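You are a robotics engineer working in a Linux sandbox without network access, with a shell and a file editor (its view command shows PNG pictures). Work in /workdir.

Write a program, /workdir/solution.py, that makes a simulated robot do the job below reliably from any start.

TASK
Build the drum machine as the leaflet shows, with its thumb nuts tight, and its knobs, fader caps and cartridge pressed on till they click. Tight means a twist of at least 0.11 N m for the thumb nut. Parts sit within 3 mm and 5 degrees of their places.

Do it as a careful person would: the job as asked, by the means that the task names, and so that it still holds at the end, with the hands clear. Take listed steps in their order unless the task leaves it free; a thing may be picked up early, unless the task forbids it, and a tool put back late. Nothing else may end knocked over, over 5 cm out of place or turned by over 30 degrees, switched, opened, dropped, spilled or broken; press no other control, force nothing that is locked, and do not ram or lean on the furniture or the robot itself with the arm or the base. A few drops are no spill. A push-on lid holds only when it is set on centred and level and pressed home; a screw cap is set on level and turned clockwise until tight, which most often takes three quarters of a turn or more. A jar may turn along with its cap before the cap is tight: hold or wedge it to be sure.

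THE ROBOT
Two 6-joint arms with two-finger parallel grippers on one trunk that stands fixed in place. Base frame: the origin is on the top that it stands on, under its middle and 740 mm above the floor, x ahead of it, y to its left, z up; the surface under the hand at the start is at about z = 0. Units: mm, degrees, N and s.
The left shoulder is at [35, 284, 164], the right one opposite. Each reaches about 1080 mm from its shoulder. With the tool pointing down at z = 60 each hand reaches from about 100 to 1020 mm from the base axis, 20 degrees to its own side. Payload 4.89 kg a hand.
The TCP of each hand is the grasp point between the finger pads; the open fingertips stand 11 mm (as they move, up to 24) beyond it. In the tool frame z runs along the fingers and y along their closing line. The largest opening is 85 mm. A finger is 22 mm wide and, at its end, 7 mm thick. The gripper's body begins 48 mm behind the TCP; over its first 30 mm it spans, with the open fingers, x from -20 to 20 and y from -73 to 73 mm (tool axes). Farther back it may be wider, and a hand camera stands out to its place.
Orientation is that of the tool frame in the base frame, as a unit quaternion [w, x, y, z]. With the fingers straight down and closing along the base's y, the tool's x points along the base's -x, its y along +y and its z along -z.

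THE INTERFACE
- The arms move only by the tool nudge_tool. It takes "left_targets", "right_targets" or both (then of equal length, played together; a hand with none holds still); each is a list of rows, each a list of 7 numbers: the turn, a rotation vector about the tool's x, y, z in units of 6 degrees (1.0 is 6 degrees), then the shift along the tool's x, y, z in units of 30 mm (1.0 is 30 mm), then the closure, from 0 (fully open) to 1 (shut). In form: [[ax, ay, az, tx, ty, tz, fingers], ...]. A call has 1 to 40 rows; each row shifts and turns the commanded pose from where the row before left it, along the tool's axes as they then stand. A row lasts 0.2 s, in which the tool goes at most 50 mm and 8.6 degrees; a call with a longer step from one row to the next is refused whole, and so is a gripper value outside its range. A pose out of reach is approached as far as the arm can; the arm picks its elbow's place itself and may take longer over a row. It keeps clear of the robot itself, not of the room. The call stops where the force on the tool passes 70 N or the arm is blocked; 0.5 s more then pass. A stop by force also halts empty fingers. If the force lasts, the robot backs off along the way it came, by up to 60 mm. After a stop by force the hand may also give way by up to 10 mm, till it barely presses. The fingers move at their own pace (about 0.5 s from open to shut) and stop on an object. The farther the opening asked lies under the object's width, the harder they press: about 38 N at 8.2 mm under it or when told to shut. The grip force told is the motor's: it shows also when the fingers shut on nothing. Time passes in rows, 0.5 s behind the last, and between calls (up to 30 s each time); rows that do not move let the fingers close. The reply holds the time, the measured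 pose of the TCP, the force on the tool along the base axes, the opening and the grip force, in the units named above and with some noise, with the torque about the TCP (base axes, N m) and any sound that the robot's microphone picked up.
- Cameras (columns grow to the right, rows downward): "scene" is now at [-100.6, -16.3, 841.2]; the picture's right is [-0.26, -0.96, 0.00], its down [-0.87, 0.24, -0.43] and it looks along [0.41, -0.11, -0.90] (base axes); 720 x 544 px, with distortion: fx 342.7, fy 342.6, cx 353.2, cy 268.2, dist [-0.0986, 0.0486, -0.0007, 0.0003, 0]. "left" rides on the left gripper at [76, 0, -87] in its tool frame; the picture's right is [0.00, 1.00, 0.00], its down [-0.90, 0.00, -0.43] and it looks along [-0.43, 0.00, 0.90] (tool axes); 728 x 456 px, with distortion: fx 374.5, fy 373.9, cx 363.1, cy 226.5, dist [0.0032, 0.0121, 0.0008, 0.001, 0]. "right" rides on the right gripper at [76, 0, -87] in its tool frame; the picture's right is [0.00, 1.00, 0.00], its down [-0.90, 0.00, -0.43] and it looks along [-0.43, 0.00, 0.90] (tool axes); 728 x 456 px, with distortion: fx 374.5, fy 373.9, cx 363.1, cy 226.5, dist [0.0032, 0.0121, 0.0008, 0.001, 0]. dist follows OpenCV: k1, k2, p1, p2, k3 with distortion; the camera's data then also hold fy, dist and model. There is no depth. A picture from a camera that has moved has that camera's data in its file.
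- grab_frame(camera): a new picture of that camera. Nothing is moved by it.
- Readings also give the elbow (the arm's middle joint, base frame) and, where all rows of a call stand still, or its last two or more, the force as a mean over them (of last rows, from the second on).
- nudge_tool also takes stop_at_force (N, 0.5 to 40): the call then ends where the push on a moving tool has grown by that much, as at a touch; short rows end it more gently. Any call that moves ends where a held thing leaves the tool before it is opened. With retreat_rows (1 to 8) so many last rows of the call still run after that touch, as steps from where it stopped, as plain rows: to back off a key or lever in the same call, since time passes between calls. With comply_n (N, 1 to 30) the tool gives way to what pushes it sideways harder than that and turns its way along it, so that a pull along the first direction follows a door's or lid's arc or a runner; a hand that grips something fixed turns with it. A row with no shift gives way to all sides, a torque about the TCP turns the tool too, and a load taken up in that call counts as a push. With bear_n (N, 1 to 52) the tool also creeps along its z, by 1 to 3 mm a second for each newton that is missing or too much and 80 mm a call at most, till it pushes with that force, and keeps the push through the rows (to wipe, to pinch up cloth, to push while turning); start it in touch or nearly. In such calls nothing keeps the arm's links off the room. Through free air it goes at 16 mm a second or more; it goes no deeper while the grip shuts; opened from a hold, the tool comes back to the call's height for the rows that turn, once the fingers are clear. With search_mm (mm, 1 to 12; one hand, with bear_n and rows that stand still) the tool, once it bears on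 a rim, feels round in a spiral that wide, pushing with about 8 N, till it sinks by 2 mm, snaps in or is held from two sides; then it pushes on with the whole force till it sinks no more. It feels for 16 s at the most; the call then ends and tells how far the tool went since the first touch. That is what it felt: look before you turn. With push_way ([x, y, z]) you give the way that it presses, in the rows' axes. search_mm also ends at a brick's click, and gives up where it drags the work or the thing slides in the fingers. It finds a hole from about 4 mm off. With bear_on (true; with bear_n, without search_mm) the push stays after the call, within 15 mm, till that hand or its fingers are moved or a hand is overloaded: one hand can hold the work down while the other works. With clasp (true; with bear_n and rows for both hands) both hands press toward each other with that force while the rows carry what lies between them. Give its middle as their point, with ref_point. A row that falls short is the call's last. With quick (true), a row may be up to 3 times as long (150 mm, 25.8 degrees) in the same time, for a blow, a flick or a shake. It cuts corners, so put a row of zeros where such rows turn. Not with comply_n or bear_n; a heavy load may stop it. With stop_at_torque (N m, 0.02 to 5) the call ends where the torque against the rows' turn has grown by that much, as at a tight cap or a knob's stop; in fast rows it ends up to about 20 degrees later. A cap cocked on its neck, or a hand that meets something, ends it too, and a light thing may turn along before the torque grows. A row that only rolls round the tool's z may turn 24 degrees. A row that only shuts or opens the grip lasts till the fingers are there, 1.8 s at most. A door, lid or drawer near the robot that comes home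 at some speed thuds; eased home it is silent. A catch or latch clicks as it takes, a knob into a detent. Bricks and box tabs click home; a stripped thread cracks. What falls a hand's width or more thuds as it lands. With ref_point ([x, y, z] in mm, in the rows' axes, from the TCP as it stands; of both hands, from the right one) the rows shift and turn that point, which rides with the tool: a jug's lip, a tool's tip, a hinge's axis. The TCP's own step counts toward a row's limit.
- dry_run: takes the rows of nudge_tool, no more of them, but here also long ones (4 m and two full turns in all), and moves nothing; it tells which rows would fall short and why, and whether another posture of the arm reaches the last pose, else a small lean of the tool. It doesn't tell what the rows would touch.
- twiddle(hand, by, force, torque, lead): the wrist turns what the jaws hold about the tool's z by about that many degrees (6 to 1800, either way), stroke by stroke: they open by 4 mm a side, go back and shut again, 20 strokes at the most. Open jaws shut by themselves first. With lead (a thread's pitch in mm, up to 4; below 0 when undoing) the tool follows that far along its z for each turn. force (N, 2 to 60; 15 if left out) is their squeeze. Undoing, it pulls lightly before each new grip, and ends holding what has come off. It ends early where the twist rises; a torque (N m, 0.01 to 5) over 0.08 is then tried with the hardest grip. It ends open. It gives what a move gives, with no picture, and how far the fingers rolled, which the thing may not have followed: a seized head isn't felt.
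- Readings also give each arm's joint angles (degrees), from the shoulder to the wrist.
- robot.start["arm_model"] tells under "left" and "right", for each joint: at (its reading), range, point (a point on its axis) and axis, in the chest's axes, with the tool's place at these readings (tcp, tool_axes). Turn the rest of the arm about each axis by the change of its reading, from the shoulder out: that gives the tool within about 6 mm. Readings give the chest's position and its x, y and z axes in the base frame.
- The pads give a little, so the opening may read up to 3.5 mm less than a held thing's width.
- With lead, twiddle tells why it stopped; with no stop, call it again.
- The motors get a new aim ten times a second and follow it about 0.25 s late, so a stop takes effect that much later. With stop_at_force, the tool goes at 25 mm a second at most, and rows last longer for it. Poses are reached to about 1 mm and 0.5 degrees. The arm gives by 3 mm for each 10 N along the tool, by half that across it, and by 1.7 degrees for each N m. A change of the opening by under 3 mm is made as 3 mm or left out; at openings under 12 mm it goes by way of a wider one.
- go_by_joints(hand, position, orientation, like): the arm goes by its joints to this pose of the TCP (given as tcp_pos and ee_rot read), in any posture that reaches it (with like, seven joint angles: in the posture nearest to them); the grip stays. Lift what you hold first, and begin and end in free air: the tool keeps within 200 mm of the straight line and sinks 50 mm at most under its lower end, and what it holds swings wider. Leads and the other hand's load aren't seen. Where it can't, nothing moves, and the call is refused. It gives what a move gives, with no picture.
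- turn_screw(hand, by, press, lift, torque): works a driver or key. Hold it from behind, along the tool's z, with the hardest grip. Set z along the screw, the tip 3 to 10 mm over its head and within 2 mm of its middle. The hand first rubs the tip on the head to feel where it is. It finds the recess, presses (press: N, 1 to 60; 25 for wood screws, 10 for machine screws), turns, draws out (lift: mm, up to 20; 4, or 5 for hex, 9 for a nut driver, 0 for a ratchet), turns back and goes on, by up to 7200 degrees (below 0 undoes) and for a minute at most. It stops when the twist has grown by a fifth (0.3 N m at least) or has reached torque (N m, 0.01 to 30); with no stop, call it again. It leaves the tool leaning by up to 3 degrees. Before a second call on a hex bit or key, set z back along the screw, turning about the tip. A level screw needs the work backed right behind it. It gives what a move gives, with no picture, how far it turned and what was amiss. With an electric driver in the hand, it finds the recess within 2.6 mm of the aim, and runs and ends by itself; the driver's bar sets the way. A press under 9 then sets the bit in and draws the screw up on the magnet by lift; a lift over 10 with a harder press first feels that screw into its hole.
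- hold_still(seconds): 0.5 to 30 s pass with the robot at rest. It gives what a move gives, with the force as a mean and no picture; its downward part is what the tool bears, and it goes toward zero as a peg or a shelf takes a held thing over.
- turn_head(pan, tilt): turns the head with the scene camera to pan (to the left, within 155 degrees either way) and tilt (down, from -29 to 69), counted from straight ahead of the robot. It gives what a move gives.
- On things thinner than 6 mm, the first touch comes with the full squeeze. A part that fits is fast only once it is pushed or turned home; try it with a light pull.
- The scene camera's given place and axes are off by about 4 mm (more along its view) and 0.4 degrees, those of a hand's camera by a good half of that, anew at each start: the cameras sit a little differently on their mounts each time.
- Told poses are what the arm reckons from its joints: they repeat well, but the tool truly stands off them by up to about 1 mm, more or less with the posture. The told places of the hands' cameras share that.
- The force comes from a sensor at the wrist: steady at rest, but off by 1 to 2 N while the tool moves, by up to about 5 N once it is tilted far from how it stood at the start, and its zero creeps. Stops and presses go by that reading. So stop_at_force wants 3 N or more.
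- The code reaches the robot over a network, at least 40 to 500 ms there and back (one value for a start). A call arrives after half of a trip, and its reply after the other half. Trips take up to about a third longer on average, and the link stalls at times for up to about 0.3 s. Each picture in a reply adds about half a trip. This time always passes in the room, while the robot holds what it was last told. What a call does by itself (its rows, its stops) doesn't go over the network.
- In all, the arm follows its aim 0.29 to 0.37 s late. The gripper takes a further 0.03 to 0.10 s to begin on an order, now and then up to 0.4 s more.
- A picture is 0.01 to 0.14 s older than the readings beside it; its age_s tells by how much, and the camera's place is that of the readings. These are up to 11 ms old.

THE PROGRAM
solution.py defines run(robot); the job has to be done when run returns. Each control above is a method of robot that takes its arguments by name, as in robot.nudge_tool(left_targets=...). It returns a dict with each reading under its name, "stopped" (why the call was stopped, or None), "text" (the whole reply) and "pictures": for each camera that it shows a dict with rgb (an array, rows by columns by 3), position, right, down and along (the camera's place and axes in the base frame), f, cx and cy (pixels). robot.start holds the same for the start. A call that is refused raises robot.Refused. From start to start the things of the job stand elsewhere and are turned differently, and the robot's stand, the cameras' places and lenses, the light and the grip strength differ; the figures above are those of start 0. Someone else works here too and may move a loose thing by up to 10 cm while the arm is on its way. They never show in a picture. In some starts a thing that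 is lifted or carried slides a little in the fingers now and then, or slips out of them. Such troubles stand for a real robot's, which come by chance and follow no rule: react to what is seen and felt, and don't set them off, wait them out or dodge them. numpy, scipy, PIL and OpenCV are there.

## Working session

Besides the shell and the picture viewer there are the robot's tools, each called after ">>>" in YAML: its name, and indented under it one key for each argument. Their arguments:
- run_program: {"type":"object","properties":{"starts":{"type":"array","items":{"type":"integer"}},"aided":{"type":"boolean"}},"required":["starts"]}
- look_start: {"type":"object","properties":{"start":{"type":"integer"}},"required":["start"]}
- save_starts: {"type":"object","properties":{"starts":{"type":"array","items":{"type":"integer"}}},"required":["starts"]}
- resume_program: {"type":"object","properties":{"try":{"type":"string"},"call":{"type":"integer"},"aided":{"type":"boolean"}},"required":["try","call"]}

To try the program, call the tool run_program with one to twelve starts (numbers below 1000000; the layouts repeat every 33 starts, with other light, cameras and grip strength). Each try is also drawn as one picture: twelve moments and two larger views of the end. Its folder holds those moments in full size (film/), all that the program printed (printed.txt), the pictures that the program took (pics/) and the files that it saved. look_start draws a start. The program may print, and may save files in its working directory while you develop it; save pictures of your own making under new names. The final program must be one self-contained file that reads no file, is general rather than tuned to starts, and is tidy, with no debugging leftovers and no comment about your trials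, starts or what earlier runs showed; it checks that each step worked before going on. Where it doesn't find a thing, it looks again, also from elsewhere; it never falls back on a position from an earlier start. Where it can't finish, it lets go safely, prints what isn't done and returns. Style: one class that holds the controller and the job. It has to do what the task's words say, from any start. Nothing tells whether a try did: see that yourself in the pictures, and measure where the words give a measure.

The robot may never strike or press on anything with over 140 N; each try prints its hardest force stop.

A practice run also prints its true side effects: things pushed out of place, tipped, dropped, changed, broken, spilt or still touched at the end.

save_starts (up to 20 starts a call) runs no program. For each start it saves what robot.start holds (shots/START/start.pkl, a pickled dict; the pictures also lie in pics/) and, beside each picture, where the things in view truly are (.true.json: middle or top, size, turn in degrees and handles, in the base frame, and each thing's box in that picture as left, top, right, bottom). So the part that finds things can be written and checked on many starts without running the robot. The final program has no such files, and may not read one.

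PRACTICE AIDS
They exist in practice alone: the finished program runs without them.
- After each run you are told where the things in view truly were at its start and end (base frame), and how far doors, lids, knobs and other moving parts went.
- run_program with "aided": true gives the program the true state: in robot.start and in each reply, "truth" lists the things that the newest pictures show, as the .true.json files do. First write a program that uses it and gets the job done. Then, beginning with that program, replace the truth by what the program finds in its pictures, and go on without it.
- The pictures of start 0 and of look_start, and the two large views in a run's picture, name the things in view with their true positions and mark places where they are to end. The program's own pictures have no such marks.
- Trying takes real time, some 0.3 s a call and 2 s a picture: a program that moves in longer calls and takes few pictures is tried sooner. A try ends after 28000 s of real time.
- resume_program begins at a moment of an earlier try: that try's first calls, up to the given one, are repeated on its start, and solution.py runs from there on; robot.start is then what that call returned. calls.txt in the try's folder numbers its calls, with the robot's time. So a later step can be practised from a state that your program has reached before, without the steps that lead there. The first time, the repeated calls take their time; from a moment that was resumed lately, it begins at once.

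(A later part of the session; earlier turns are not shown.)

```bash
cd /workdir && cat src/e_room.py src/f_robot.py
```

```text
# ---------------------------------------------------------------- the room, as a map of heights

CELL, MAP_CORNER, MAP_SIZE = 2.0, np.array([-160.0, -1100.0]), (880, 480)
MAP_POINTS = np.dstack([*np.meshgrid(MAP_CORNER[0] + CELL * np.arange(MAP_SIZE[1]),
                                     MAP_CORNER[1] + CELL * np.arange(MAP_SIZE[0])), np.zeros(MAP_SIZE)])
PANEL_BLOCKS = [block(145, 85, 0, PANEL_THICKNESS)] + HANDLES
CASE_BLOCKS = ([block(155, 85, 0, 19)] + [block(155, 2, 0, 34, y=y) for y in (-83, 83)]
               + [block(5, 85, 0, 34, x) for x in (-150, 150)] + [drum(3, 19, 50, x, y, 8) for x, y in STUDS]
               + [drum(3, 19, 50, x, POT_ROW, 8) for x in COLUMNS] + [block(1.5, 4, 19, 49, x, y) for x, y in LEVERS])
HOLDER_BLOCK = block(40, 27, 0, 16)


def cells(points):
    return (np.asarray(points)[..., :2] - MAP_CORNER) / CELL


def bare_table(view):
    """The cells of the map that this view shows as bare table."""
    pixels = project(view, MAP_POINTS[::2, ::2])
    sure = cv2.erode(view.table.astype(np.uint8), np.ones((3, 3), np.uint8))
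    return cv2.resize(sample(sure, pixels), MAP_SIZE[::-1], interpolation=cv2.INTER_NEAREST) > 0.9


def stamp(blocks):
    heights = np.zeros(MAP_SIZE, np.float32)
    for corners in sorted(blocks, key=lambda corners: corners[:, 2].max()):
        hull = cv2.convexHull(np.round(cells(corners) * 16).astype(np.int32))
        cv2.fillConvexPoly(heights, hull, float(corners[:, 2].max()), shift=4)
    return heights


def spread_out(heights, margin):
    size = 2 * int(margin / CELL) + 1
    return cv2.dilate(heights, cv2.getStructuringElement(cv2.MORPH_ELLIPSE, (size, size)))


def unexplained(bare, known_blocks):
    """The cells before the robot that are neither bare table nor under a known thing."""
    x, y = MAP_POINTS[..., 0], MAP_POINTS[..., 1]
    by_robot = (x < 130) | (np.hypot(x - ARM_BASE[0], np.abs(y) + ARM_BASE[1]) < 130)
    return (~bare & ~by_robot & (spread_out(stamp(known_blocks), 10) == 0)).astype(np.uint8)


def other_work(bare, known_blocks):
    """The cells taken by the other kit on the left: its rack is of the table's wood, and shows as close-set specks."""
    x, y = MAP_POINTS[..., 0], MAP_POINTS[..., 1]
    specks = unexplained(bare, known_blocks) * ((230 < x) & (x < 490) & (y > 100))
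    joined = cv2.morphologyEx(large_patches(specks, 3), cv2.MORPH_CLOSE, np.ones((27, 27), np.uint8))
    return np.maximum.accumulate(joined & spread_out(large_patches(joined, 25), 16), axis=0) > 0


def table_end(bare):
    """The least y up to which the table has been seen; a wall may stand right beyond it."""
    counts = bare.sum(1)
    return MAP_POINTS[np.flatnonzero(np.r_[True, counts[:counts.argmax()] <= 20])[-1], 0, 1]


def map_room(bare, clutter, blocks, known_blocks):
    """Heights, without and with a margin.

    What is neither table nor known may rise steeply away from the robot, as the leaflets do, up to the far wall."""
    x, y = MAP_POINTS[..., 0], MAP_POINTS[..., 1]
    unknown = large_patches(unexplained(bare, known_blocks), 19) > 0
    unknown |= np.maximum.accumulate(unknown & (x > 520), axis=1)
    run = x - np.maximum.accumulate(np.where(unknown, -1e3, x), axis=1)
    walls = (y < table_end(bare) - 4) | (unknown & (x > 690))
    heights = np.max([stamp(blocks), unknown * np.minimum(10 + 1.7 * run, 280), 115 * clutter, 1000 * walls], 0)
    return SimpleNamespace(tight=heights.astype(np.float32), wide=spread_out(heights.astype(np.float32), 6))


def filled(blocks, count=5):
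    """Points along all the edges and diagonals of these blocks."""
    along = np.linspace(0, 1, count)[:, None]
    return np.unique(np.vstack([a + along * (b - a) for corners in blocks
                                for a, b in itertools.combinations(corners, 2)]).round(1), axis=0)


@functools.cache
def hand_points(opening):
    body = [drum(42, z, z - 20, count=16) for z in (-75, -115, -155, -195, -235)] + [drum(55, -270, -300, count=16)]
    return np.vstack([filled(hand_blocks(opening) + [block(25, 24, -118, -72, 80)])] + body)


def arm_points(hand, pose):
    """Points a little under the wrist and the forearm."""
    joints = arm_joints(hand, pose)
    if joints is None:
        return np.empty((0, 3))
    links = capsules(hand, joints)[5:8, None, None]
    axis = links[..., :3] + np.linspace(0, 1, 4)[:, None, None] * (links[..., 3:6] - links[..., :3])
    return (axis + links[..., 6:] * np.vstack([-UP, ring_edges(0, 0, -0.7, 0.7, 6)[:, :3]]) - 15 * UP).reshape(-1, 3)


def bulk(hand, pose, opening):
    return np.vstack([apply(pose, hand_points(opening)), arm_points(hand, pose)])


def crowding(room, points):
    """The cost of bringing these points down to where they are."""
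    spots, z = cells(points)[:, None], points[:, 2]
    tight, wide = sample(room.tight, spots, 280)[:, 0], sample(room.wide, spots, 280)[:, 0]
    return 6 * max(0.0, (tight - z).max()) + 0.5 * np.clip((wide + 6 * (z > 25) - z).max(), 0, 120)


# ---------------------------------------------------------------- ways through the air

CARRY = 140.0
PARK_JOINTS = [[pan, -25, 65, 40, 90, pan] for pan in (25, -10, 55, -45)] + [[130, -5, 40, 35, 90, 130]]
PARKS = {hand: [as_right(hand, arm_links(joints).tool) for joints in PARK_JOINTS] for hand in HANDS}
PARKED_BODIES = {hand: [body_at(hand, [pose]) for pose in PARKS[hand]] for hand in HANDS}


def other_hand(hand):
    return HANDS[1 - HANDS.index(hand)]


def reach_cost(hand, poses, margin=2):
    """The cost of these poses for the arm, with the other one parked as best it can be and at least margin away."""
    own = min(own_clearance(hand, pose) for pose in poses)
    if own < 2:
        return np.inf
    body = body_at(hand, poses)
    other = max(gap(body, parked) for parked in PARKED_BODIES[other_hand(hand)])
    return max(0.0, 25 - own) + max(0.0, 20 - other) + 2 * max(0.0, 8 - other) if other >= margin else np.inf


def clearance(hand, pose, other):
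    """The room between the arm and the rest of the robot, of which other is the other arm."""
    own = own_clearance(hand, pose)
    return min(own, gap(body_at(hand, [pose]), other)) if own > -100 else own


def leg_through_air(hand, start, goal, room, other):
    """Poses from start to goal: straight if that is clear, else swung about the arm's base, else higher."""
    swung = route(hand, start, goal)
    if swung is None:
        return [goal]
    along = np.linspace(0, 1, len(swung) + 1)[1:]
    straight = start[:3, 3] + along[:, None] * (goal[:3, 3] - start[:3, 3])
    best = None
    for rise, swing in itertools.product((0, 70), (0, 0.5, 1, 1.5, -0.5)):
        poses = [shift(*(1 - swing) * (point - pose[:3, 3])) @ raised(pose, rise * min(1, 4 * np.sin(np.pi * t)))
                 for pose, point, t in zip(swung, straight, along)]
        cost = max((3 * max(0, 15 - clearance(hand, pose, other)) + crowding(room, bulk(hand, pose, 30) - 35 * UP)
                    for pose in poses[:-1]), default=0)
        if best is None or cost < best[0] - 3:
            best = cost, poses
        if cost < 3:
            break
    return best[1]


def way_through_air(hand, start, goal, room, other):
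    """Poses from start to goal, both included, that leave or reach the lower of the two straight from above."""
    low, high = sorted((start, goal), key=lambda pose: pose[2, 3])
    stops = []
    if high[2, 3] - low[2, 3] > 100:
        stops += [at_height(low, z) for z in (280, 240, 200, 170)
                  if z > low[2, 3] and clearance(hand, at_height(low, z), other) > 0][:1]
        stops += PARKS[hand][:1] if high[0, 3] < 0 else []
    stops = [start, *(stops if low is start else stops[::-1]), goal]
    return [start] + [pose for a, b in zip(stops, stops[1:]) for pose in leg_through_air(hand, a, b, room, other)]


def free_spots(room):
    """A few roomy places on the table that both hands reach."""
    x, y = MAP_POINTS[..., 0], MAP_POINTS[..., 1]
    merit = np.minimum(CELL * cv2.distanceTransform((room.tight == 0).astype(np.uint8), cv2.DIST_L2, 5), 70)
    merit -= 0.03 * np.hypot(x - 330, y) + np.maximum(np.abs(x - 330) - 130, 0) + np.maximum(np.abs(y) - 200, 0)
    spots = []
    for _ in range(4):
        spots.append(MAP_POINTS[np.unravel_index(merit.argmax(), MAP_SIZE)][:2])
        merit -= 25 * (np.hypot(x - spots[-1][0], y - spots[-1][1]) < 70)
    return spots


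# ---------------------------------------------------------------- grips and fits
# For each kind: its width across each axis that it can be taken by, the height of the point to hold, how far the
# fingertips go past that point and how near they may come to its foot, the step of turn that leaves it alike, and
# how high over its seat it meets the rim of its fit and where it comes to rest without force.

KINDS = {
    "pad": SimpleNamespace(widths={0: 28}, middle=24, past=6, foot=13, period=90, rim=5, rest=0, snaps=False),
    "nut": SimpleNamespace(widths={0: 20}, middle=11, past=3, foot=3, period=20, rim=13, rest=5, snaps=False),
    "knob": SimpleNamespace(widths={0: 20}, middle=11, past=5, foot=5, period=20, rim=12, rest=1.6, snaps=True),
    "cap": SimpleNamespace(widths={0: 24, 1: 14}, middle=8, past=4, foot=3, period=180, rim=11, rest=1.2, snaps=True),
    "cartridge": SimpleNamespace(widths={1: 10}, middle=37, past=6, foot=28, period=180, rim=24, rest=3, snaps=True),
}


def alike(kind, pose):
    """The poses in which a part of this kind has the same shape."""
    return [pose @ turn(z=yaw) for yaw in range(0, 360, KINDS[kind].period)]


def nearest_alike(kind, pose, other):
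    if lean(pose) > 30:
        return pose
    if kind in ("knob", "nut"):
        return pose @ turn(z=heading(inverse(pose) @ other))
    return min(alike(kind, pose), key=lambda twin: apart(twin, other)[1])


def grip_at(pose, width, cost, play=4):
    """A way to hold a part: the tool's pose in its frame, its width there, a cost, and how much narrower it may be."""
    return SimpleNamespace(pose=pose, width=width, cost=cost, play=play)


def upright_grips(kind, tilts=(0, -12, 12, -24, 24, -36), back=0.0):
    """The ways to hold a standing part, so far back from its axis."""
    rule, grips = KINDS[kind], []
    for tilt, (axis, width), yaw in itertools.product(tilts, rule.widths.items(), range(0, 360, rule.period)):
        angle = np.radians(abs(tilt))
        past = min(rule.past, (rule.middle - rule.foot - 11 * np.sin(angle)) / np.cos(angle))
        pose = (flat(0, 0, yaw + 90 * (1 - axis), rule.middle) @ shift(back * np.sign(tilt)) @ DOWN @ turn(y=tilt)
                @ shift(z=past - tip_reach(width)))
        grips.append(grip_at(pose, width, 0.7 * abs(tilt) + back))
    return grips


def tumbled_grips(kind, pose, slants=(0, -15, 15, -25, 25)):
    """The ways to hold a part that does not stand on its foot, with the fingers closing level and across its axis."""
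    floor, level = corners_of(kind, pose)[:, 2].min(), np.degrees(np.arctan2(-pose[2, 0], pose[2, 1]))
    grips = []
    for yaw in level + np.arange(0, 360, 60) if YAW_PERIOD[kind] == 1 else range(0, 360, 90):
        frame = flat(0, 0, yaw + 90, max(11, KINDS[kind].middle - 6)) @ DOWN
        x, y, z, height = (pose @ frame)[2]
        width = round(np.ptp(corners_of(kind) @ frame[:3, 1]))
        for slant in slants if abs(y) < 0.4 else ():
            tool = frame @ turn(y=np.degrees(np.arctan2(-x, -z)) + slant)
            angle = np.radians(lean(pose @ tool))
            past = min(5.0, (height - floor - 2 - 11 * np.sin(angle)) / np.cos(angle))
            grips.append(grip_at(tool @ shift(z=past - tip_reach(width)), width, 0.2 * abs(slant) + 30 * abs(y), 6))
    return grips


def rough_grips(part):
    """The ways to take a part from above just as it lies, best across its narrowest."""
    spans = [np.ptp(corners_of(part.kind, turn(z=-yaw) @ part.pose)[:, 1]) for yaw in range(180)]
    grips = []
    for yaw in np.argmin(spans) + np.arange(0, 360, 15):
        frame = inverse(part.pose) @ turn(z=yaw) @ DOWN
        corners = corners_of(part.kind, inverse(frame))
        middle, width = (corners.max(0) + corners.min(0)) / 2, round(spans[yaw % 180])
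        for back, tilt in ((0, 0), (-5, 0), (5, 0), (0, -18), (0, 18), (0, -32), (0, 32)):
            past = min(6, np.ptp(corners[:, 2]) / 2 - 2 - 11 * np.sin(np.radians(abs(tilt))))
            pose = frame @ shift(*middle) @ shift(back) @ turn(y=tilt) @ shift(z=past - tip_reach(width))
            grips.append(grip_at(pose, width, 15 + 1.5 * (width - min(spans)) + abs(back) + 0.4 * abs(tilt), width / 2))
    return grips


def set_down_poses(kind, spots, attitude=STANDING, cost=0.0):
    """Poses on the table in which a part has this attitude, each with the cost."""
    low = corners_of(kind, attitude)[:, 2].min()
    return [(flat(*spot, yaw, -low) @ attitude, cost) for spot in spots for yaw in range(0, 360, 30)]


def tipped_poses(kind, spots, grip, tips):
    """Poses on the table, tipped by these angles about the line along which the fingers close."""
    return [(pose, cost) for tip in tips
            for pose, cost in set_down_poses(kind, spots, turn(*tip * grip[:3, 1]), 0.03 * (abs(tip) % 90) ** 2)
            if (pose @ grip)[2, 2] < -0.2]


def placed(pose, blocks):
    return [apply(pose, corners) for corners in blocks]


def part_blocks(part):
    with_holder = part.kind == "cartridge" and lean(part.pose) < 30 and part.pose[2, 3] < 10
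    return placed(part.pose, SHAPES[part.kind] + ([HOLDER_BLOCK] if with_holder else []))


def beside_base(pose):
    return np.hypot(pose[0, 3] - ARM_BASE[0], abs(pose[1, 3]) + ARM_BASE[1]) < 145


def stand_off(pose):
    """The pose down to which the hand is lowered on its way to this one; beside an arm's base it closes in aslant."""
    return pose @ shift(z=-25) if beside_base(pose) else pose


def above(pose):
    return at_height(stand_off(pose), CARRY)


def eye_above(pose):
    """Where the hand's camera is before the hand goes down to this pose."""
    return apply(above(pose), MOUNT[:3, 3])


def pose_cost(hand, pose, opening, room):
    """The cost of lowering the hand from the carrying height to this pose."""
    cost, off = crowding(room, bulk(hand, pose, opening)), stand_off(pose)
    poses, margin = [pose, above(pose)], 2
    if beside_base(pose):
        cost = max(cost, crowding(room, bulk(hand, off, opening)))
        poses, margin = poses + [off, at_height(off, 70), at_height(off, 105)], -6
    return cost + reach_cost(hand, poses, margin) if cost < 200 else np.inf


def plan_carry(part, grips, goals, room, idle=(), sweep=(0,)):
    """The cheapest hand, grip and goal for carrying a part, or None.

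    At the goal the hand must roll through sweep. Grips like those that have failed on this part cost more."""
    costs, best = {}, None

    def cost_at(hand, pose, opening):
        key = hand, opening, (pose.round(2) + 0.0).tobytes()
        if key not in costs:
            costs[key] = pose_cost(hand, pose, opening, room)
        return costs[key]
< truncated lines 315-484 >
...tool(**{hand + "_targets": rows}, **options))
            if not (self.reading["stopped"] or options or self.is_at(hand, path[-1], 2)):
                self.listen(self.robot.nudge_tool(**{hand + "_targets": rows[-1:] * 2}))
            if self.reading["stopped"] or "bear_n" in options or not self.is_at(hand, path[-1], 4):
                self.aim[hand] = self.tool(hand)
                return False
            self.aim[hand] = path[-1]
        return True

    def is_at(self, hand, pose, tolerance):
        return max(apart(pose, self.tool(hand))) < tolerance

    def grip(self, hand, opening):
        self.move(hand, [], opening)

    def feel(self, hand, goal, force=6.0, slack=0.0, step=5.0):
        """Goes slowly toward goal and tells whether it got there without a touch.

        A stop further than slack from the goal counts only if it comes again at the same place."""
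        force += lean(goal) / 25
        left = np.inf
        for _ in range(4):
            if self.move(hand, [goal], step=step, angle=2.0, stop_at_force=force):
                return True
            before, left = left, apart(goal, self.aim[hand])[0]
            if left < slack or before - left < 1.5:
                break
        return False

    def line_up(self, hand, goal):
        """Goes to goal by feel and takes out the sideways error that the joints leave."""
        if not self.feel(hand, goal):
            return False
        for _ in range(3):
            error = (goal - self.tool(hand))[:2, 3]
            if np.linalg.norm(error) < 0.25:
                break
            self.move(hand, [shift(*0.8 * error) @ self.aim[hand]])
        return True

    def rise(self, hand, height=CARRY):
        if self.aim[hand][2, 3] < height - 1:
            self.move(hand, [raised(self.aim[hand], 6), at_height(self.aim[hand], height)], step=25.0)

    def parked(self):
        return [hand for hand in HANDS if self.aim[hand][2, 3] > 500]

    def make_way(self, hand, poses, loads=()):
        """Parks the other arm where it is clear of this one at these poses, and of what it carries."""
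        other = other_hand(hand)
        body = np.vstack([body_at(hand, [pose for pose in poses if arm_joints(hand, pose) is not None]), *loads])
        merits = [min(gap(body, parked), 40) + 15 * (apart(self.aim[other], park)[0] < 10)
                  for park, parked in zip(PARKS[other], PARKED_BODIES[other])]
        park = PARKS[other][int(np.argmax(merits))]
        if apart(self.aim[other], park)[0] >= 10:
            self.rise(other)
            self.fly(other, park)

    def turn_back(self, hand, way, **pace):
        """Goes back along a way from where the hand has come to a stop on it."""
        self.move(hand, way[:max(nearest_on(way, self.aim[hand]), 1)][::-1], **pace)

    def fly(self, hand, goal, opening=None):
        """Goes through the air to goal and tells whether it got there with its load; if hindered, it turns back."""
        other, held = other_hand(hand), self.width(hand) if opening is None else 0.0
        way = way_through_air(hand, self.aim[hand], goal, self.room(), body_at(other, [self.aim[other]]))
        arrived = self.move(hand, way[1:], opening)
        if not (arrived or self.reading["stopped"]):
            arrived = self.move(hand, way[min(nearest_on(way, self.aim[hand]) + 1, len(way) - 1):])
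        if self.width(hand) < held - 4:
            return False
        if not arrived:
            self.turn_back(hand, way)
        return arrived

    def travel(self, hand, goal, opening=None, then=()):
        """Takes the hand to goal, with the other arm out of its way and clear of the poses that it then goes on to."""
        self.make_way(hand, [goal, at_height(goal, 280), *then, *(route(hand, self.aim[hand], goal) or [])])
        if not self.fly(hand, goal, opening):
            return False
        error = inverse(goal) @ self.tool(hand)
        self.aim[hand] = nudged(goal, 0.5 * np.r_[error[:3, 3], rotvec(error)])
        return True

    # ------------------------------------------------------------ seeing

    def look(self, hand):
        picture = self.robot.grab_frame(camera=hand)["pictures"][hand]
        tool = told_pose(picture) @ inverse(MOUNT)
        tool[:3, 3] = self.reading[hand + "_tcp_pos"]
        view = make_view(picture, tool @ self.mount[hand])
        view.tool, view.hidden = tool, covered(view, placed(tool, hand_blocks(self.width(hand))))
        self.wood[hand] = weigh_colours(view, self.wood.get(hand))
        return view

    def fitted_blocks(self):
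        return [corners for part in self.fitted for corners in placed(part.pose, SHAPES[part.kind])]

    def blocks(self, without=None, parts=True):
        """The known things as blocks, but for the one that is to be taken."""
        things = [(part, part_blocks(part)) for part in self.loose if parts]
        things += [] if self.case is None else [(self.case, placed(self.case, CASE_BLOCKS + self.fitted_blocks()))]
        things += [] if self.panel is None else [(self.panel, placed(self.panel, PANEL_BLOCKS))]
        return [corners for thing, blocks in things for corners in blocks if thing is not without]

    def room(self, without=None):
        return map_room(self.bare, self.clutter, self.blocks(without), self.blocks())

    def parts_in(self, view):
        """The parts that a view shows on the table, clear of the machine and of the other kit."""
        unit_blocks = self.blocks(parts=False)
        behind = covered(view, unit_blocks, 0)
        return [part for part in find_parts(view) if part.merit > 0.45 and sample(behind, [part.pixel]).item() < 0.5
                and sample(stamp(unit_blocks) + self.clutter, cells(part.pose[None, :3, 3]), 1).item() == 0]

    def take_stock(self, view):
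        """Brings the map and the list of loose parts up to date with a view."""
        bare = bare_table(view)
        self.bare |= bare
        for part in self.loose:
            part.seen = False
        for found in self.parts_in(view):
            near = [part for part in self.loose if part.colour == found.colour and not part.seen
                    and apart(part.pose, found.pose)[0] < 20]
            if not near:
                found.failed = []
                self.loose.append(found)
            part = near[0] if near else found
            if found.scale > 0.8 * part.scale or apart(part.pose, found.pose)[0] > 5 or found.kind != part.kind:
                vars(part).update(vars(found), pose=nearest_alike(found.kind, found.pose, part.pose))
            part.seen = True
        self.loose = [part for part in self.loose if part.seen or sample(
            bare, cells(apply(part.pose, block(3, 3, 5, 9)))).mean() < 0.8]

    def scout(self, hand, x, y, yaw):
        """Looks over the table from on high."""
        if not self.travel(hand, flat(x, y, yaw, 330) @ DOWN, 0):
            return
        view = self.look(hand)
        if not self.case_seen:
            self.find_case(view)
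        if not self.panel_on:
            panel = find_loose_panel(view)
            self.panel = panel.pose if panel else self.panel
        self.take_stock(view)

    def lookouts(self, near):
        """Places to look from: first over the points in near, then all the others, the nearer ones first."""
        def distance(place):
            return min((np.linalg.norm(apply(flat(*place[1:]), [110, 0, 0])[:2] - point) for point in near), default=0)

        close = [("left" if y > 100 else "right", np.clip(x - 110, 250, 400), y, 0) for x, y in near]
        for hand, x, y, yaw in close + sorted(SEARCH + SURVEY, key=distance):
            yield hand, x, max(y, table_end(self.bare) + 150), yaw

    def search(self, find, near=()):
        """Looks from one place after another till find() gives something; gives that, or None."""
        for place in self.lookouts(near):
            found = find()
            if found:
                return found
            self.scout(*place)
        return find()

    def locate_case(self):
        if not self.search(lambda: self.case_seen):
            raise RuntimeError("the case was not found")

    def find_case(self, view, held=()):
        """Measures the case, or the panel on it, in a view; tells whether that worked."""
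        edges, height = (PANEL_EDGES, PANEL_SEAT) if self.panel_on else (CASE_EDGES, 0.0)
        fit = None
        if self.case is not None:
            hidden = view.hidden | covered(view, placed(self.case, self.fitted_blocks()) + list(held))
            fit = refind(view, edges, raised(levelled(self.case), height), [3, 3, 1.5, 0.2, 0.2, 1], hidden)
        fit = fit or find_unit(view, edges, height + PANEL_THICKNESS if self.panel_on else 24, height)
        self.case_seen = fit is not None
        if self.case_seen:
            self.case = raised(fit.pose, -height)
            self.panel = fit.pose if self.panel_on else self.panel
        return self.case_seen

    def calibrate(self, hand):
        """Finds how the hand's camera sits on it, from views of the case from four sides."""
        room, sightings = self.room(), []
        poses = [min((self.case @ flat(x, y, yaw, 170) @ DOWN for x in (0, -60, 60, -110, 110) for y in (0, 40)),
                     key=lambda pose: pose_cost(hand, pose, 0, room)) for yaw in (20, 110, 200, 290)]
        poses = [pose for pose in poses if pose_cost(hand, pose, 0, room) < 60]
        for pose in sorted(poses, key=lambda pose: arm_joints(hand, pose)[5]):
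            if self.travel(hand, pose, 0):
                view = self.look(hand)
                if self.find_case(view):
                    sightings.append((view.tool, inverse(view.pose) @ self.case))
                self.take_stock(view)
        if sightings:
            self.mount[hand] = fit_mount(sightings)

    # ------------------------------------------------------------ looking for a part that has fallen

    def without_known(self, view, colour):
        """The view with all that is known to have this colour hidden."""
        blocks = [corners for part in self.loose if part.colour == colour
                  for corners in placed(part.pose, SHAPES[part.kind])]
        blocks += [corners for part in self.fitted if part.colour == colour
                   for corners in placed(self.case @ part.pose, SHAPES[part.kind])]
        blocks += [] if self.panel is None else placed(self.panel, PANEL_MARKS.get(colour, []))
        blocks += [] if self.panel_on else placed(self.case, CASE_MARKS.get(colour, []))
        view.hidden |= covered(view, blocks)
        board = covered(view, placed(self.case, CASE_BLOCKS[:1]), 0) & (paint_of(view, "green") > 0.42)
        if colour == "green" and not self.panel_on and board.any():
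            view.hidden |= board & ((view.light < np.median(view.light[board]) + 0.25) | (view.tint[..., 0] > -0.7))
        return view

    def floor_at(self, spot):
        """The height of the table, the board or the panel under a spot; None off the table and by the other kit."""
        tops = [(self.case, PANEL_SEAT + PANEL_THICKNESS if self.panel_on else BOARD), (self.panel, PANEL_THICKNESS)]
        for pose, top in tops:
            if pose is not None and (np.abs(apply(inverse(pose), spot)[:2]) < (150, 85)).all():
                return top
        open_table = (spread_out(self.bare.astype(np.uint8), 24) > 0) & ~self.clutter
        return 0.0 if sample(open_table, cells([spot])).item() > 0.5 else None

    def odd_spots(self, view, kind, colour):
        """Where a view shows patches that could be a part of this kind and that nothing known explains."""
        spots = []
        for blob in blobs(self.without_known(view, colour), colour, 3):
            on_machine, on_table = (on_level(view, blob.middle, z)[0] for z in (45, 9))
            spot = on_machine if (self.floor_at(on_machine) or 0) > PANEL_THICKNESS else on_table
            floor, scale = self.floor_at(spot), scale_at(view, spot)
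            if floor is not None and (floor or blob.bare > 0.15) and is_about_as_large(blob, kind, scale):
                spots.append(spot)
        return spots

    def views_round(self, spot):
        """Close and clear views of a spot from three sides, by the hand that gets there best."""
        room = self.room()
        wary = SimpleNamespace(tight=spread_out(room.tight, 25), wide=spread_out(room.tight, 40))

        def sides_for(hand):
            options, chosen = [], []
            for side, slant, z in itertools.product(range(0, 360, 30), (-70, -35, 35, 70), (CARRY, 230)):
                pose = flat(*spot[:2], side, z) @ shift(-135) @ turn(z=slant) @ shift(76) @ DOWN
                in_the_way = crowding(room, np.linspace(spot - 7 * UP, apply(pose, MOUNT[:3, 3]), 40)[2:])
                options.append((pose_cost(hand, pose, 0, wary) + min(in_the_way, 80) + 0.3 * (z - CARRY), side, pose))
            for _ in range(3):
                chosen.append(min(options, key=lambda option: option[0]))
                options = [(cost + max(0, 100 - abs(wrap(side - chosen[-1][1]))), side, pose)
                           for cost, side, pose in options]
            return sum(cost for cost, _, _ in chosen), hand, [pose for cost, _, pose in chosen if cost < 120]

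        _, hand, poses = min(map(sides_for, HANDS))
        poses.sort(key=lambda pose: arm_joints(hand, pose)[5])
        return [self.look(hand) for pose in poses if self.travel(hand, pose, 0)]

    def inspect(self, kind, colour, spot):
        """The part at a spot, however it lies, as measured from several sides; or None."""
        sights = [sight(self.without_known(view, colour), kind, colour, spot) for view in self.views_round(spot)]
        sights = [seen for seen in sights if seen is not None]
        if len(sights) < 2:
            return None
        pose, misfit = fit_fallen(sights, kind, spot, self.floor_at(spot))
        floor, low = self.floor_at(corners_of(kind, pose).mean(0)), corners_of(kind, pose)[:, 2].min()
        if floor is None or not -6 < low - floor < 20 or misfit > 0.2 + 0.05 * length_of(kind):
            return None
        return SimpleNamespace(kind=kind, colour=colour, pose=pose, scale=0.0, failed=[])

    def find_fallen(self, kind, colour, point):
        """A part of this kind that is not among the known ones, sought first near a point; or None."""
        tried = []
        for hand, x, y, yaw in self.lookouts([point]):
            if not self.travel(hand, flat(x, y, yaw, 330) @ DOWN, 0):
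                continue
            view = self.look(hand)
            self.find_case(view)
            for spot in sorted(self.odd_spots(view, kind, colour), key=lambda spot: np.linalg.norm(spot[:2] - point)):
                if all(np.linalg.norm(spot[:2] - other[:2]) > 15 for other in tried):
                    tried.append(spot)
                    part = self.inspect(kind, colour, spot)
                    if part is not None:
                        return part
        return None
```

```bash
cd /workdir && sed -n 312,436p src/e_room.py; sed -n 1,52p src/f_robot.py
```

```text
        if key not in costs:
            costs[key] = pose_cost(hand, pose, opening, room)
        return costs[key]

    for grip, hand in itertools.product(grips, HANDS):
        pick = part.pose @ grip.pose
        fixed = grip.cost + 4 * (hand in idle)
        fixed += sum(max(0.0, 70 - np.linalg.norm(eye_above(pick) - eye)) for eye in part.failed)
        if best is not None and fixed >= best.cost:
            continue
        pick_cost = cost_at(hand, pick, grip.width + 12)
        for goal, goal_cost in goals:
            cost, limit = fixed + pick_cost + goal_cost, 150 if best is None else best.cost
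            if cost < limit:
                cost += max(cost_at(hand, goal @ grip.pose @ turn(z=roll), grip.width + 6) for roll in sweep)
            if cost < limit:
                cost += 0.02 * abs(arm_joints(hand, pick)[5] - arm_joints(hand, goal @ grip.pose)[5])
            if cost < limit:
                best = SimpleNamespace(part=part, hand=hand, grip=grip.pose, width=grip.width, play=grip.play,
                                       goal=goal, cost=cost, pick_cost=pick_cost, seat=None)
    return best


def cheapest(plans):
    return min((plan for plan in plans if plan is not None), key=lambda plan: plan.cost, default=None)


def with_onward_costs(kind, goals, room, extra):
    """The goals, at which a part does not stand yet, with the cost of taking it there to stand it up."""
    def onward(pose):
        return min((pose_cost(hand, pose @ grip.pose, grip.width + 12, room)
                    for grip in tumbled_grips(kind, pose, (-15, 15)) for hand in HANDS
                    if grip.pose[2, 2] < 0 < grip.pose[2, 0]), default=0)

    return [(pose, cost + extra + onward(pose)) for pose, cost in goals]


def plan_standing_up(part, room, idle):
    """A plan that stands a part on a free spot, or else lays it on its side or at least in the open; or None."""
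    kind, spots = part.kind, free_spots(room)
    if part.pose[2, 2] > 0.96:
        grips, plan = [], plan_carry(part, upright_grips(kind), set_down_poses(kind, spots), room, idle)
    else:
        grips, tips = tumbled_grips(kind, part.pose), (0, -10, 10, -20, 20)
        plan = cheapest(plan_carry(part, [grip], tipped_poses(kind, spots, grip.pose, tips), room, idle)
                        for grip in grips)
    if plan is not None and plan.cost < 30:
        return plan
    for grip in grips:
        goals = with_onward_costs(kind, tipped_poses(kind, spots[:2], grip.pose, (-90, 90, -105, 105)), room, 20)
        plan = cheapest([plan, plan_carry(part, [grip], goals, room, idle)])
    if plan is not None and plan.cost < 60:
        return plan
    goals = with_onward_costs(kind, set_down_poses(kind, spots[:2], shift(*-part.pose[:3, 3]) @ part.pose), room, 30)
    return cheapest([plan, plan_carry(part, rough_grips(part), goals, room, idle)])


# ---------------------------------------------------------------- carrying the panel
# Held at a handle's corner, with the bar and the whole of one leg between the fingers, the panel hangs from one hand.
# It sags by a few degrees till the leg's foot lies against one finger and the bar against the other.

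PANEL_CARRY, HANDLE_WIDTH, GENTLY = 85.0, 9.5, {"step": 10.0, "angle": 2.0}
PANEL_GRIPS = [
    SimpleNamespace(pick=flat(131 * x, 22 * y, yaw, 27.5) @ DOWN,
                    hang=shift(131.8 * x, 22 * y, 27.8) @ turn(y=4.3 * x, z=-1.5 * x * y) @ turn(z=yaw) @ DOWN)
    for x in (-1, 1) for y in (-1, 1) for yaw in (90, 270)]
PANEL_OFFSETS = ((0, 0, 0), (0, 0, 0), (0, 1, 0), (0, -1, 0), (1, 0, 0), (-1, 0, 0), (0, 0, 0.4), (0, 0, -0.4))
PANEL_POINTS = frame_edges(0, 0, -10, 145, 85, pitch=15)[:, :3]
PANEL_CAPSULES = np.array([[-145, y, 0, 145, y, 0, 4] for y in (-83, 0, 83)]
                          + [[x, -half, z, x, half, z, 5] for side in (-1, 1)
                             for x, half, z in ((side * 143, 85, 0), (side * 131, 30, 31))], float)


def panel_ways(start, end):
    """Ways for the panel through the air: either way round, turning early or late, and more or less far out."""
    spin, t = wrap(heading(end) - heading(start)), np.linspace(0, 1, 15)[:, None]
    for aside in ((0, 0), (20, 25), (45, 0)):
        a, b = start[:2, 3] + aside, end[:2, 3]
        bends = [((a + b) / 2 + [out, 0], abs(out)) for out in (0, 80, 160, 260, -80)] + [([b[0] + 120, a[1]], 200)]
        for angle, (bend, detour), (first, last) in itertools.product((spin, spin - np.copysign(360, spin)), bends,
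                                                                      ((0, 1), (0, 0.6), (0.4, 1), (0.25, 0.75))):
            spots = (1 - t) ** 2 * a + 2 * t * (1 - t) * bend + t ** 2 * b
            yaws = heading(start) + angle * np.clip((t[:, 0] - first) / (last - first), 0, 1)
            yield (0.01 * (abs(angle) + detour) + 0.1 * sum(aside),
                   [flat(*spot, yaw, PANEL_CARRY) for spot, yaw in zip(spots, yaws)])


def panel_body(pose):
    return np.hstack([apply(pose, PANEL_CAPSULES[:, :6].reshape(-1, 3)).reshape(-1, 6), PANEL_CAPSULES[:, 6:]])


def panel_way_cost(hand, grip, way, room):
    """The cost of a way for the arm that holds the panel by this grip."""
    gaps, roll, bodies = [], None, []
    for pose in way:
        own = own_clearance(hand, pose @ grip)
        if own < 2:
            return np.inf
        joints = arm_joints(hand, pose @ grip)
        if roll is not None and abs(joints[5] - roll) > 90:
            return np.inf
        arm, plate, roll = capsules(hand, joints), panel_body(pose), joints[5]
        gaps.append(min(own, gap(plate, np.vstack([arm[7:], MAST]))) + 10)
        bodies += [arm, plate]
    gaps.append(max(gap(np.vstack(bodies), parked) for parked in PARKED_BODIES[other_hand(hand)]))
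    if min(gaps) <= 5:
        return np.inf
    return sum(max(0.0, 35 - free) for free in gaps) + max(crowding(room, bulk(hand, pose @ grip, 30)) for pose in way)


def plan_panel(start, end, room):
    """The cheapest hand, grip and way for taking the panel from start to end, or None."""
    ways = sorted(((cost + max(crowding(room, apply(pose, PANEL_POINTS)) for pose in way), way)
                   for cost, way in panel_ways(start, end)), key=lambda pair: pair[0])
    best = None
    for hand, grip in itertools.product(HANDS, PANEL_GRIPS):
        ends = pose_cost(hand, start @ grip.pick, 30, room) + reach_cost(hand, [end @ grip.hang])
        for cost, way in ways:
            if ends + cost >= (best.cost if best else 300):
                break
            cost += ends + panel_way_cost(hand, grip.hang, way, room)
            if cost < (best.cost if best else 300):
                best = SimpleNamespace(hand=hand, pick=grip.pick, grip=grip.hang, way=way, width=HANDLE_WIDTH, play=4,
                                       cost=cost)
    return best


# ---------------------------------------------------------------- the controller and the job

SURVEY = (("right", 400, -270, 0), ("right", 330, -560, -90), ("right", 250, -190, 180),
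          ("left", 400, 140, 0), ("left", 250, 150, 180))
SEARCH = (("right", 440, -40, 0), ("left", 440, 120, 40), ("right", 430, -400, -30), ("left", 380, 300, 0),
          ("right", 330, -120, 90), ("left", 300, 60, -90), ("right", 300, -700, -90), ("left", 240, 20, 0),
          ("right", 240, -120, 0), ("right", 400, -560, 0))


class DrumMachineBuilder:
    """Drives the two arms and builds the drum machine."""

    def __init__(self, robot):
        self.robot, self.reading, self.sounds = robot, robot.start, ""
        self.aim = {hand: self.tool(hand) for hand in HANDS}
        self.opening = dict.fromkeys(HANDS, 85.0)
        self.mount, self.wood = dict.fromkeys(HANDS, MOUNT), {}
        self.bare, self.clutter = np.zeros(MAP_SIZE, bool), np.zeros(MAP_SIZE, bool)
        self.case = self.panel = self.held = None
        self.case_seen = self.panel_on = False
        self.loose, self.fitted = [], []

    # ------------------------------------------------------------ moving

    def tool(self, hand):
        w, x, y, z = self.reading[hand + "_ee_rot"]
        pose = shift(*self.reading[hand + "_tcp_pos"])
        pose[:3, :3] = Rotation.from_quat([x, y, z, w]).as_matrix()
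        return pose

    def width(self, hand):
        return self.reading[hand + "_width"]

    def listen(self, reading):
        self.reading = reading
        self.sounds += str(reading.get("heard", ""))

    def move(self, hand, poses, opening=None, step=45.0, angle=8.0, **options):
        """Moves through the poses and tells whether the hand got to the last one unhindered."""
        if opening is not None:
            self.opening[hand] = opening
        steps = steps_along(self.aim[hand], poses, step, angle) or [self.aim[hand]]
        for first in range(0, len(steps), 39):
            path = [self.aim[hand], *steps[first:first + 39]]
            rows = [row_between(a, b, self.opening[hand]) for a, b in zip(path, path[1:] + path[-1:])]
            self.listen(self.robot.nudge_tool(**{hand + "_targets": rows}, **options))
            if not (self.reading["stopped"] or options or self.is_at(hand, path[-1], 2)):
                self.listen(self.robot.nudge_tool(**{hand + "_targets": rows[-1:] * 2}))
            if self.reading["stopped"] or "bear_n" in options or not self.is_at(hand, path[-1], 4):
                self.aim[hand] = self.tool(hand)
```

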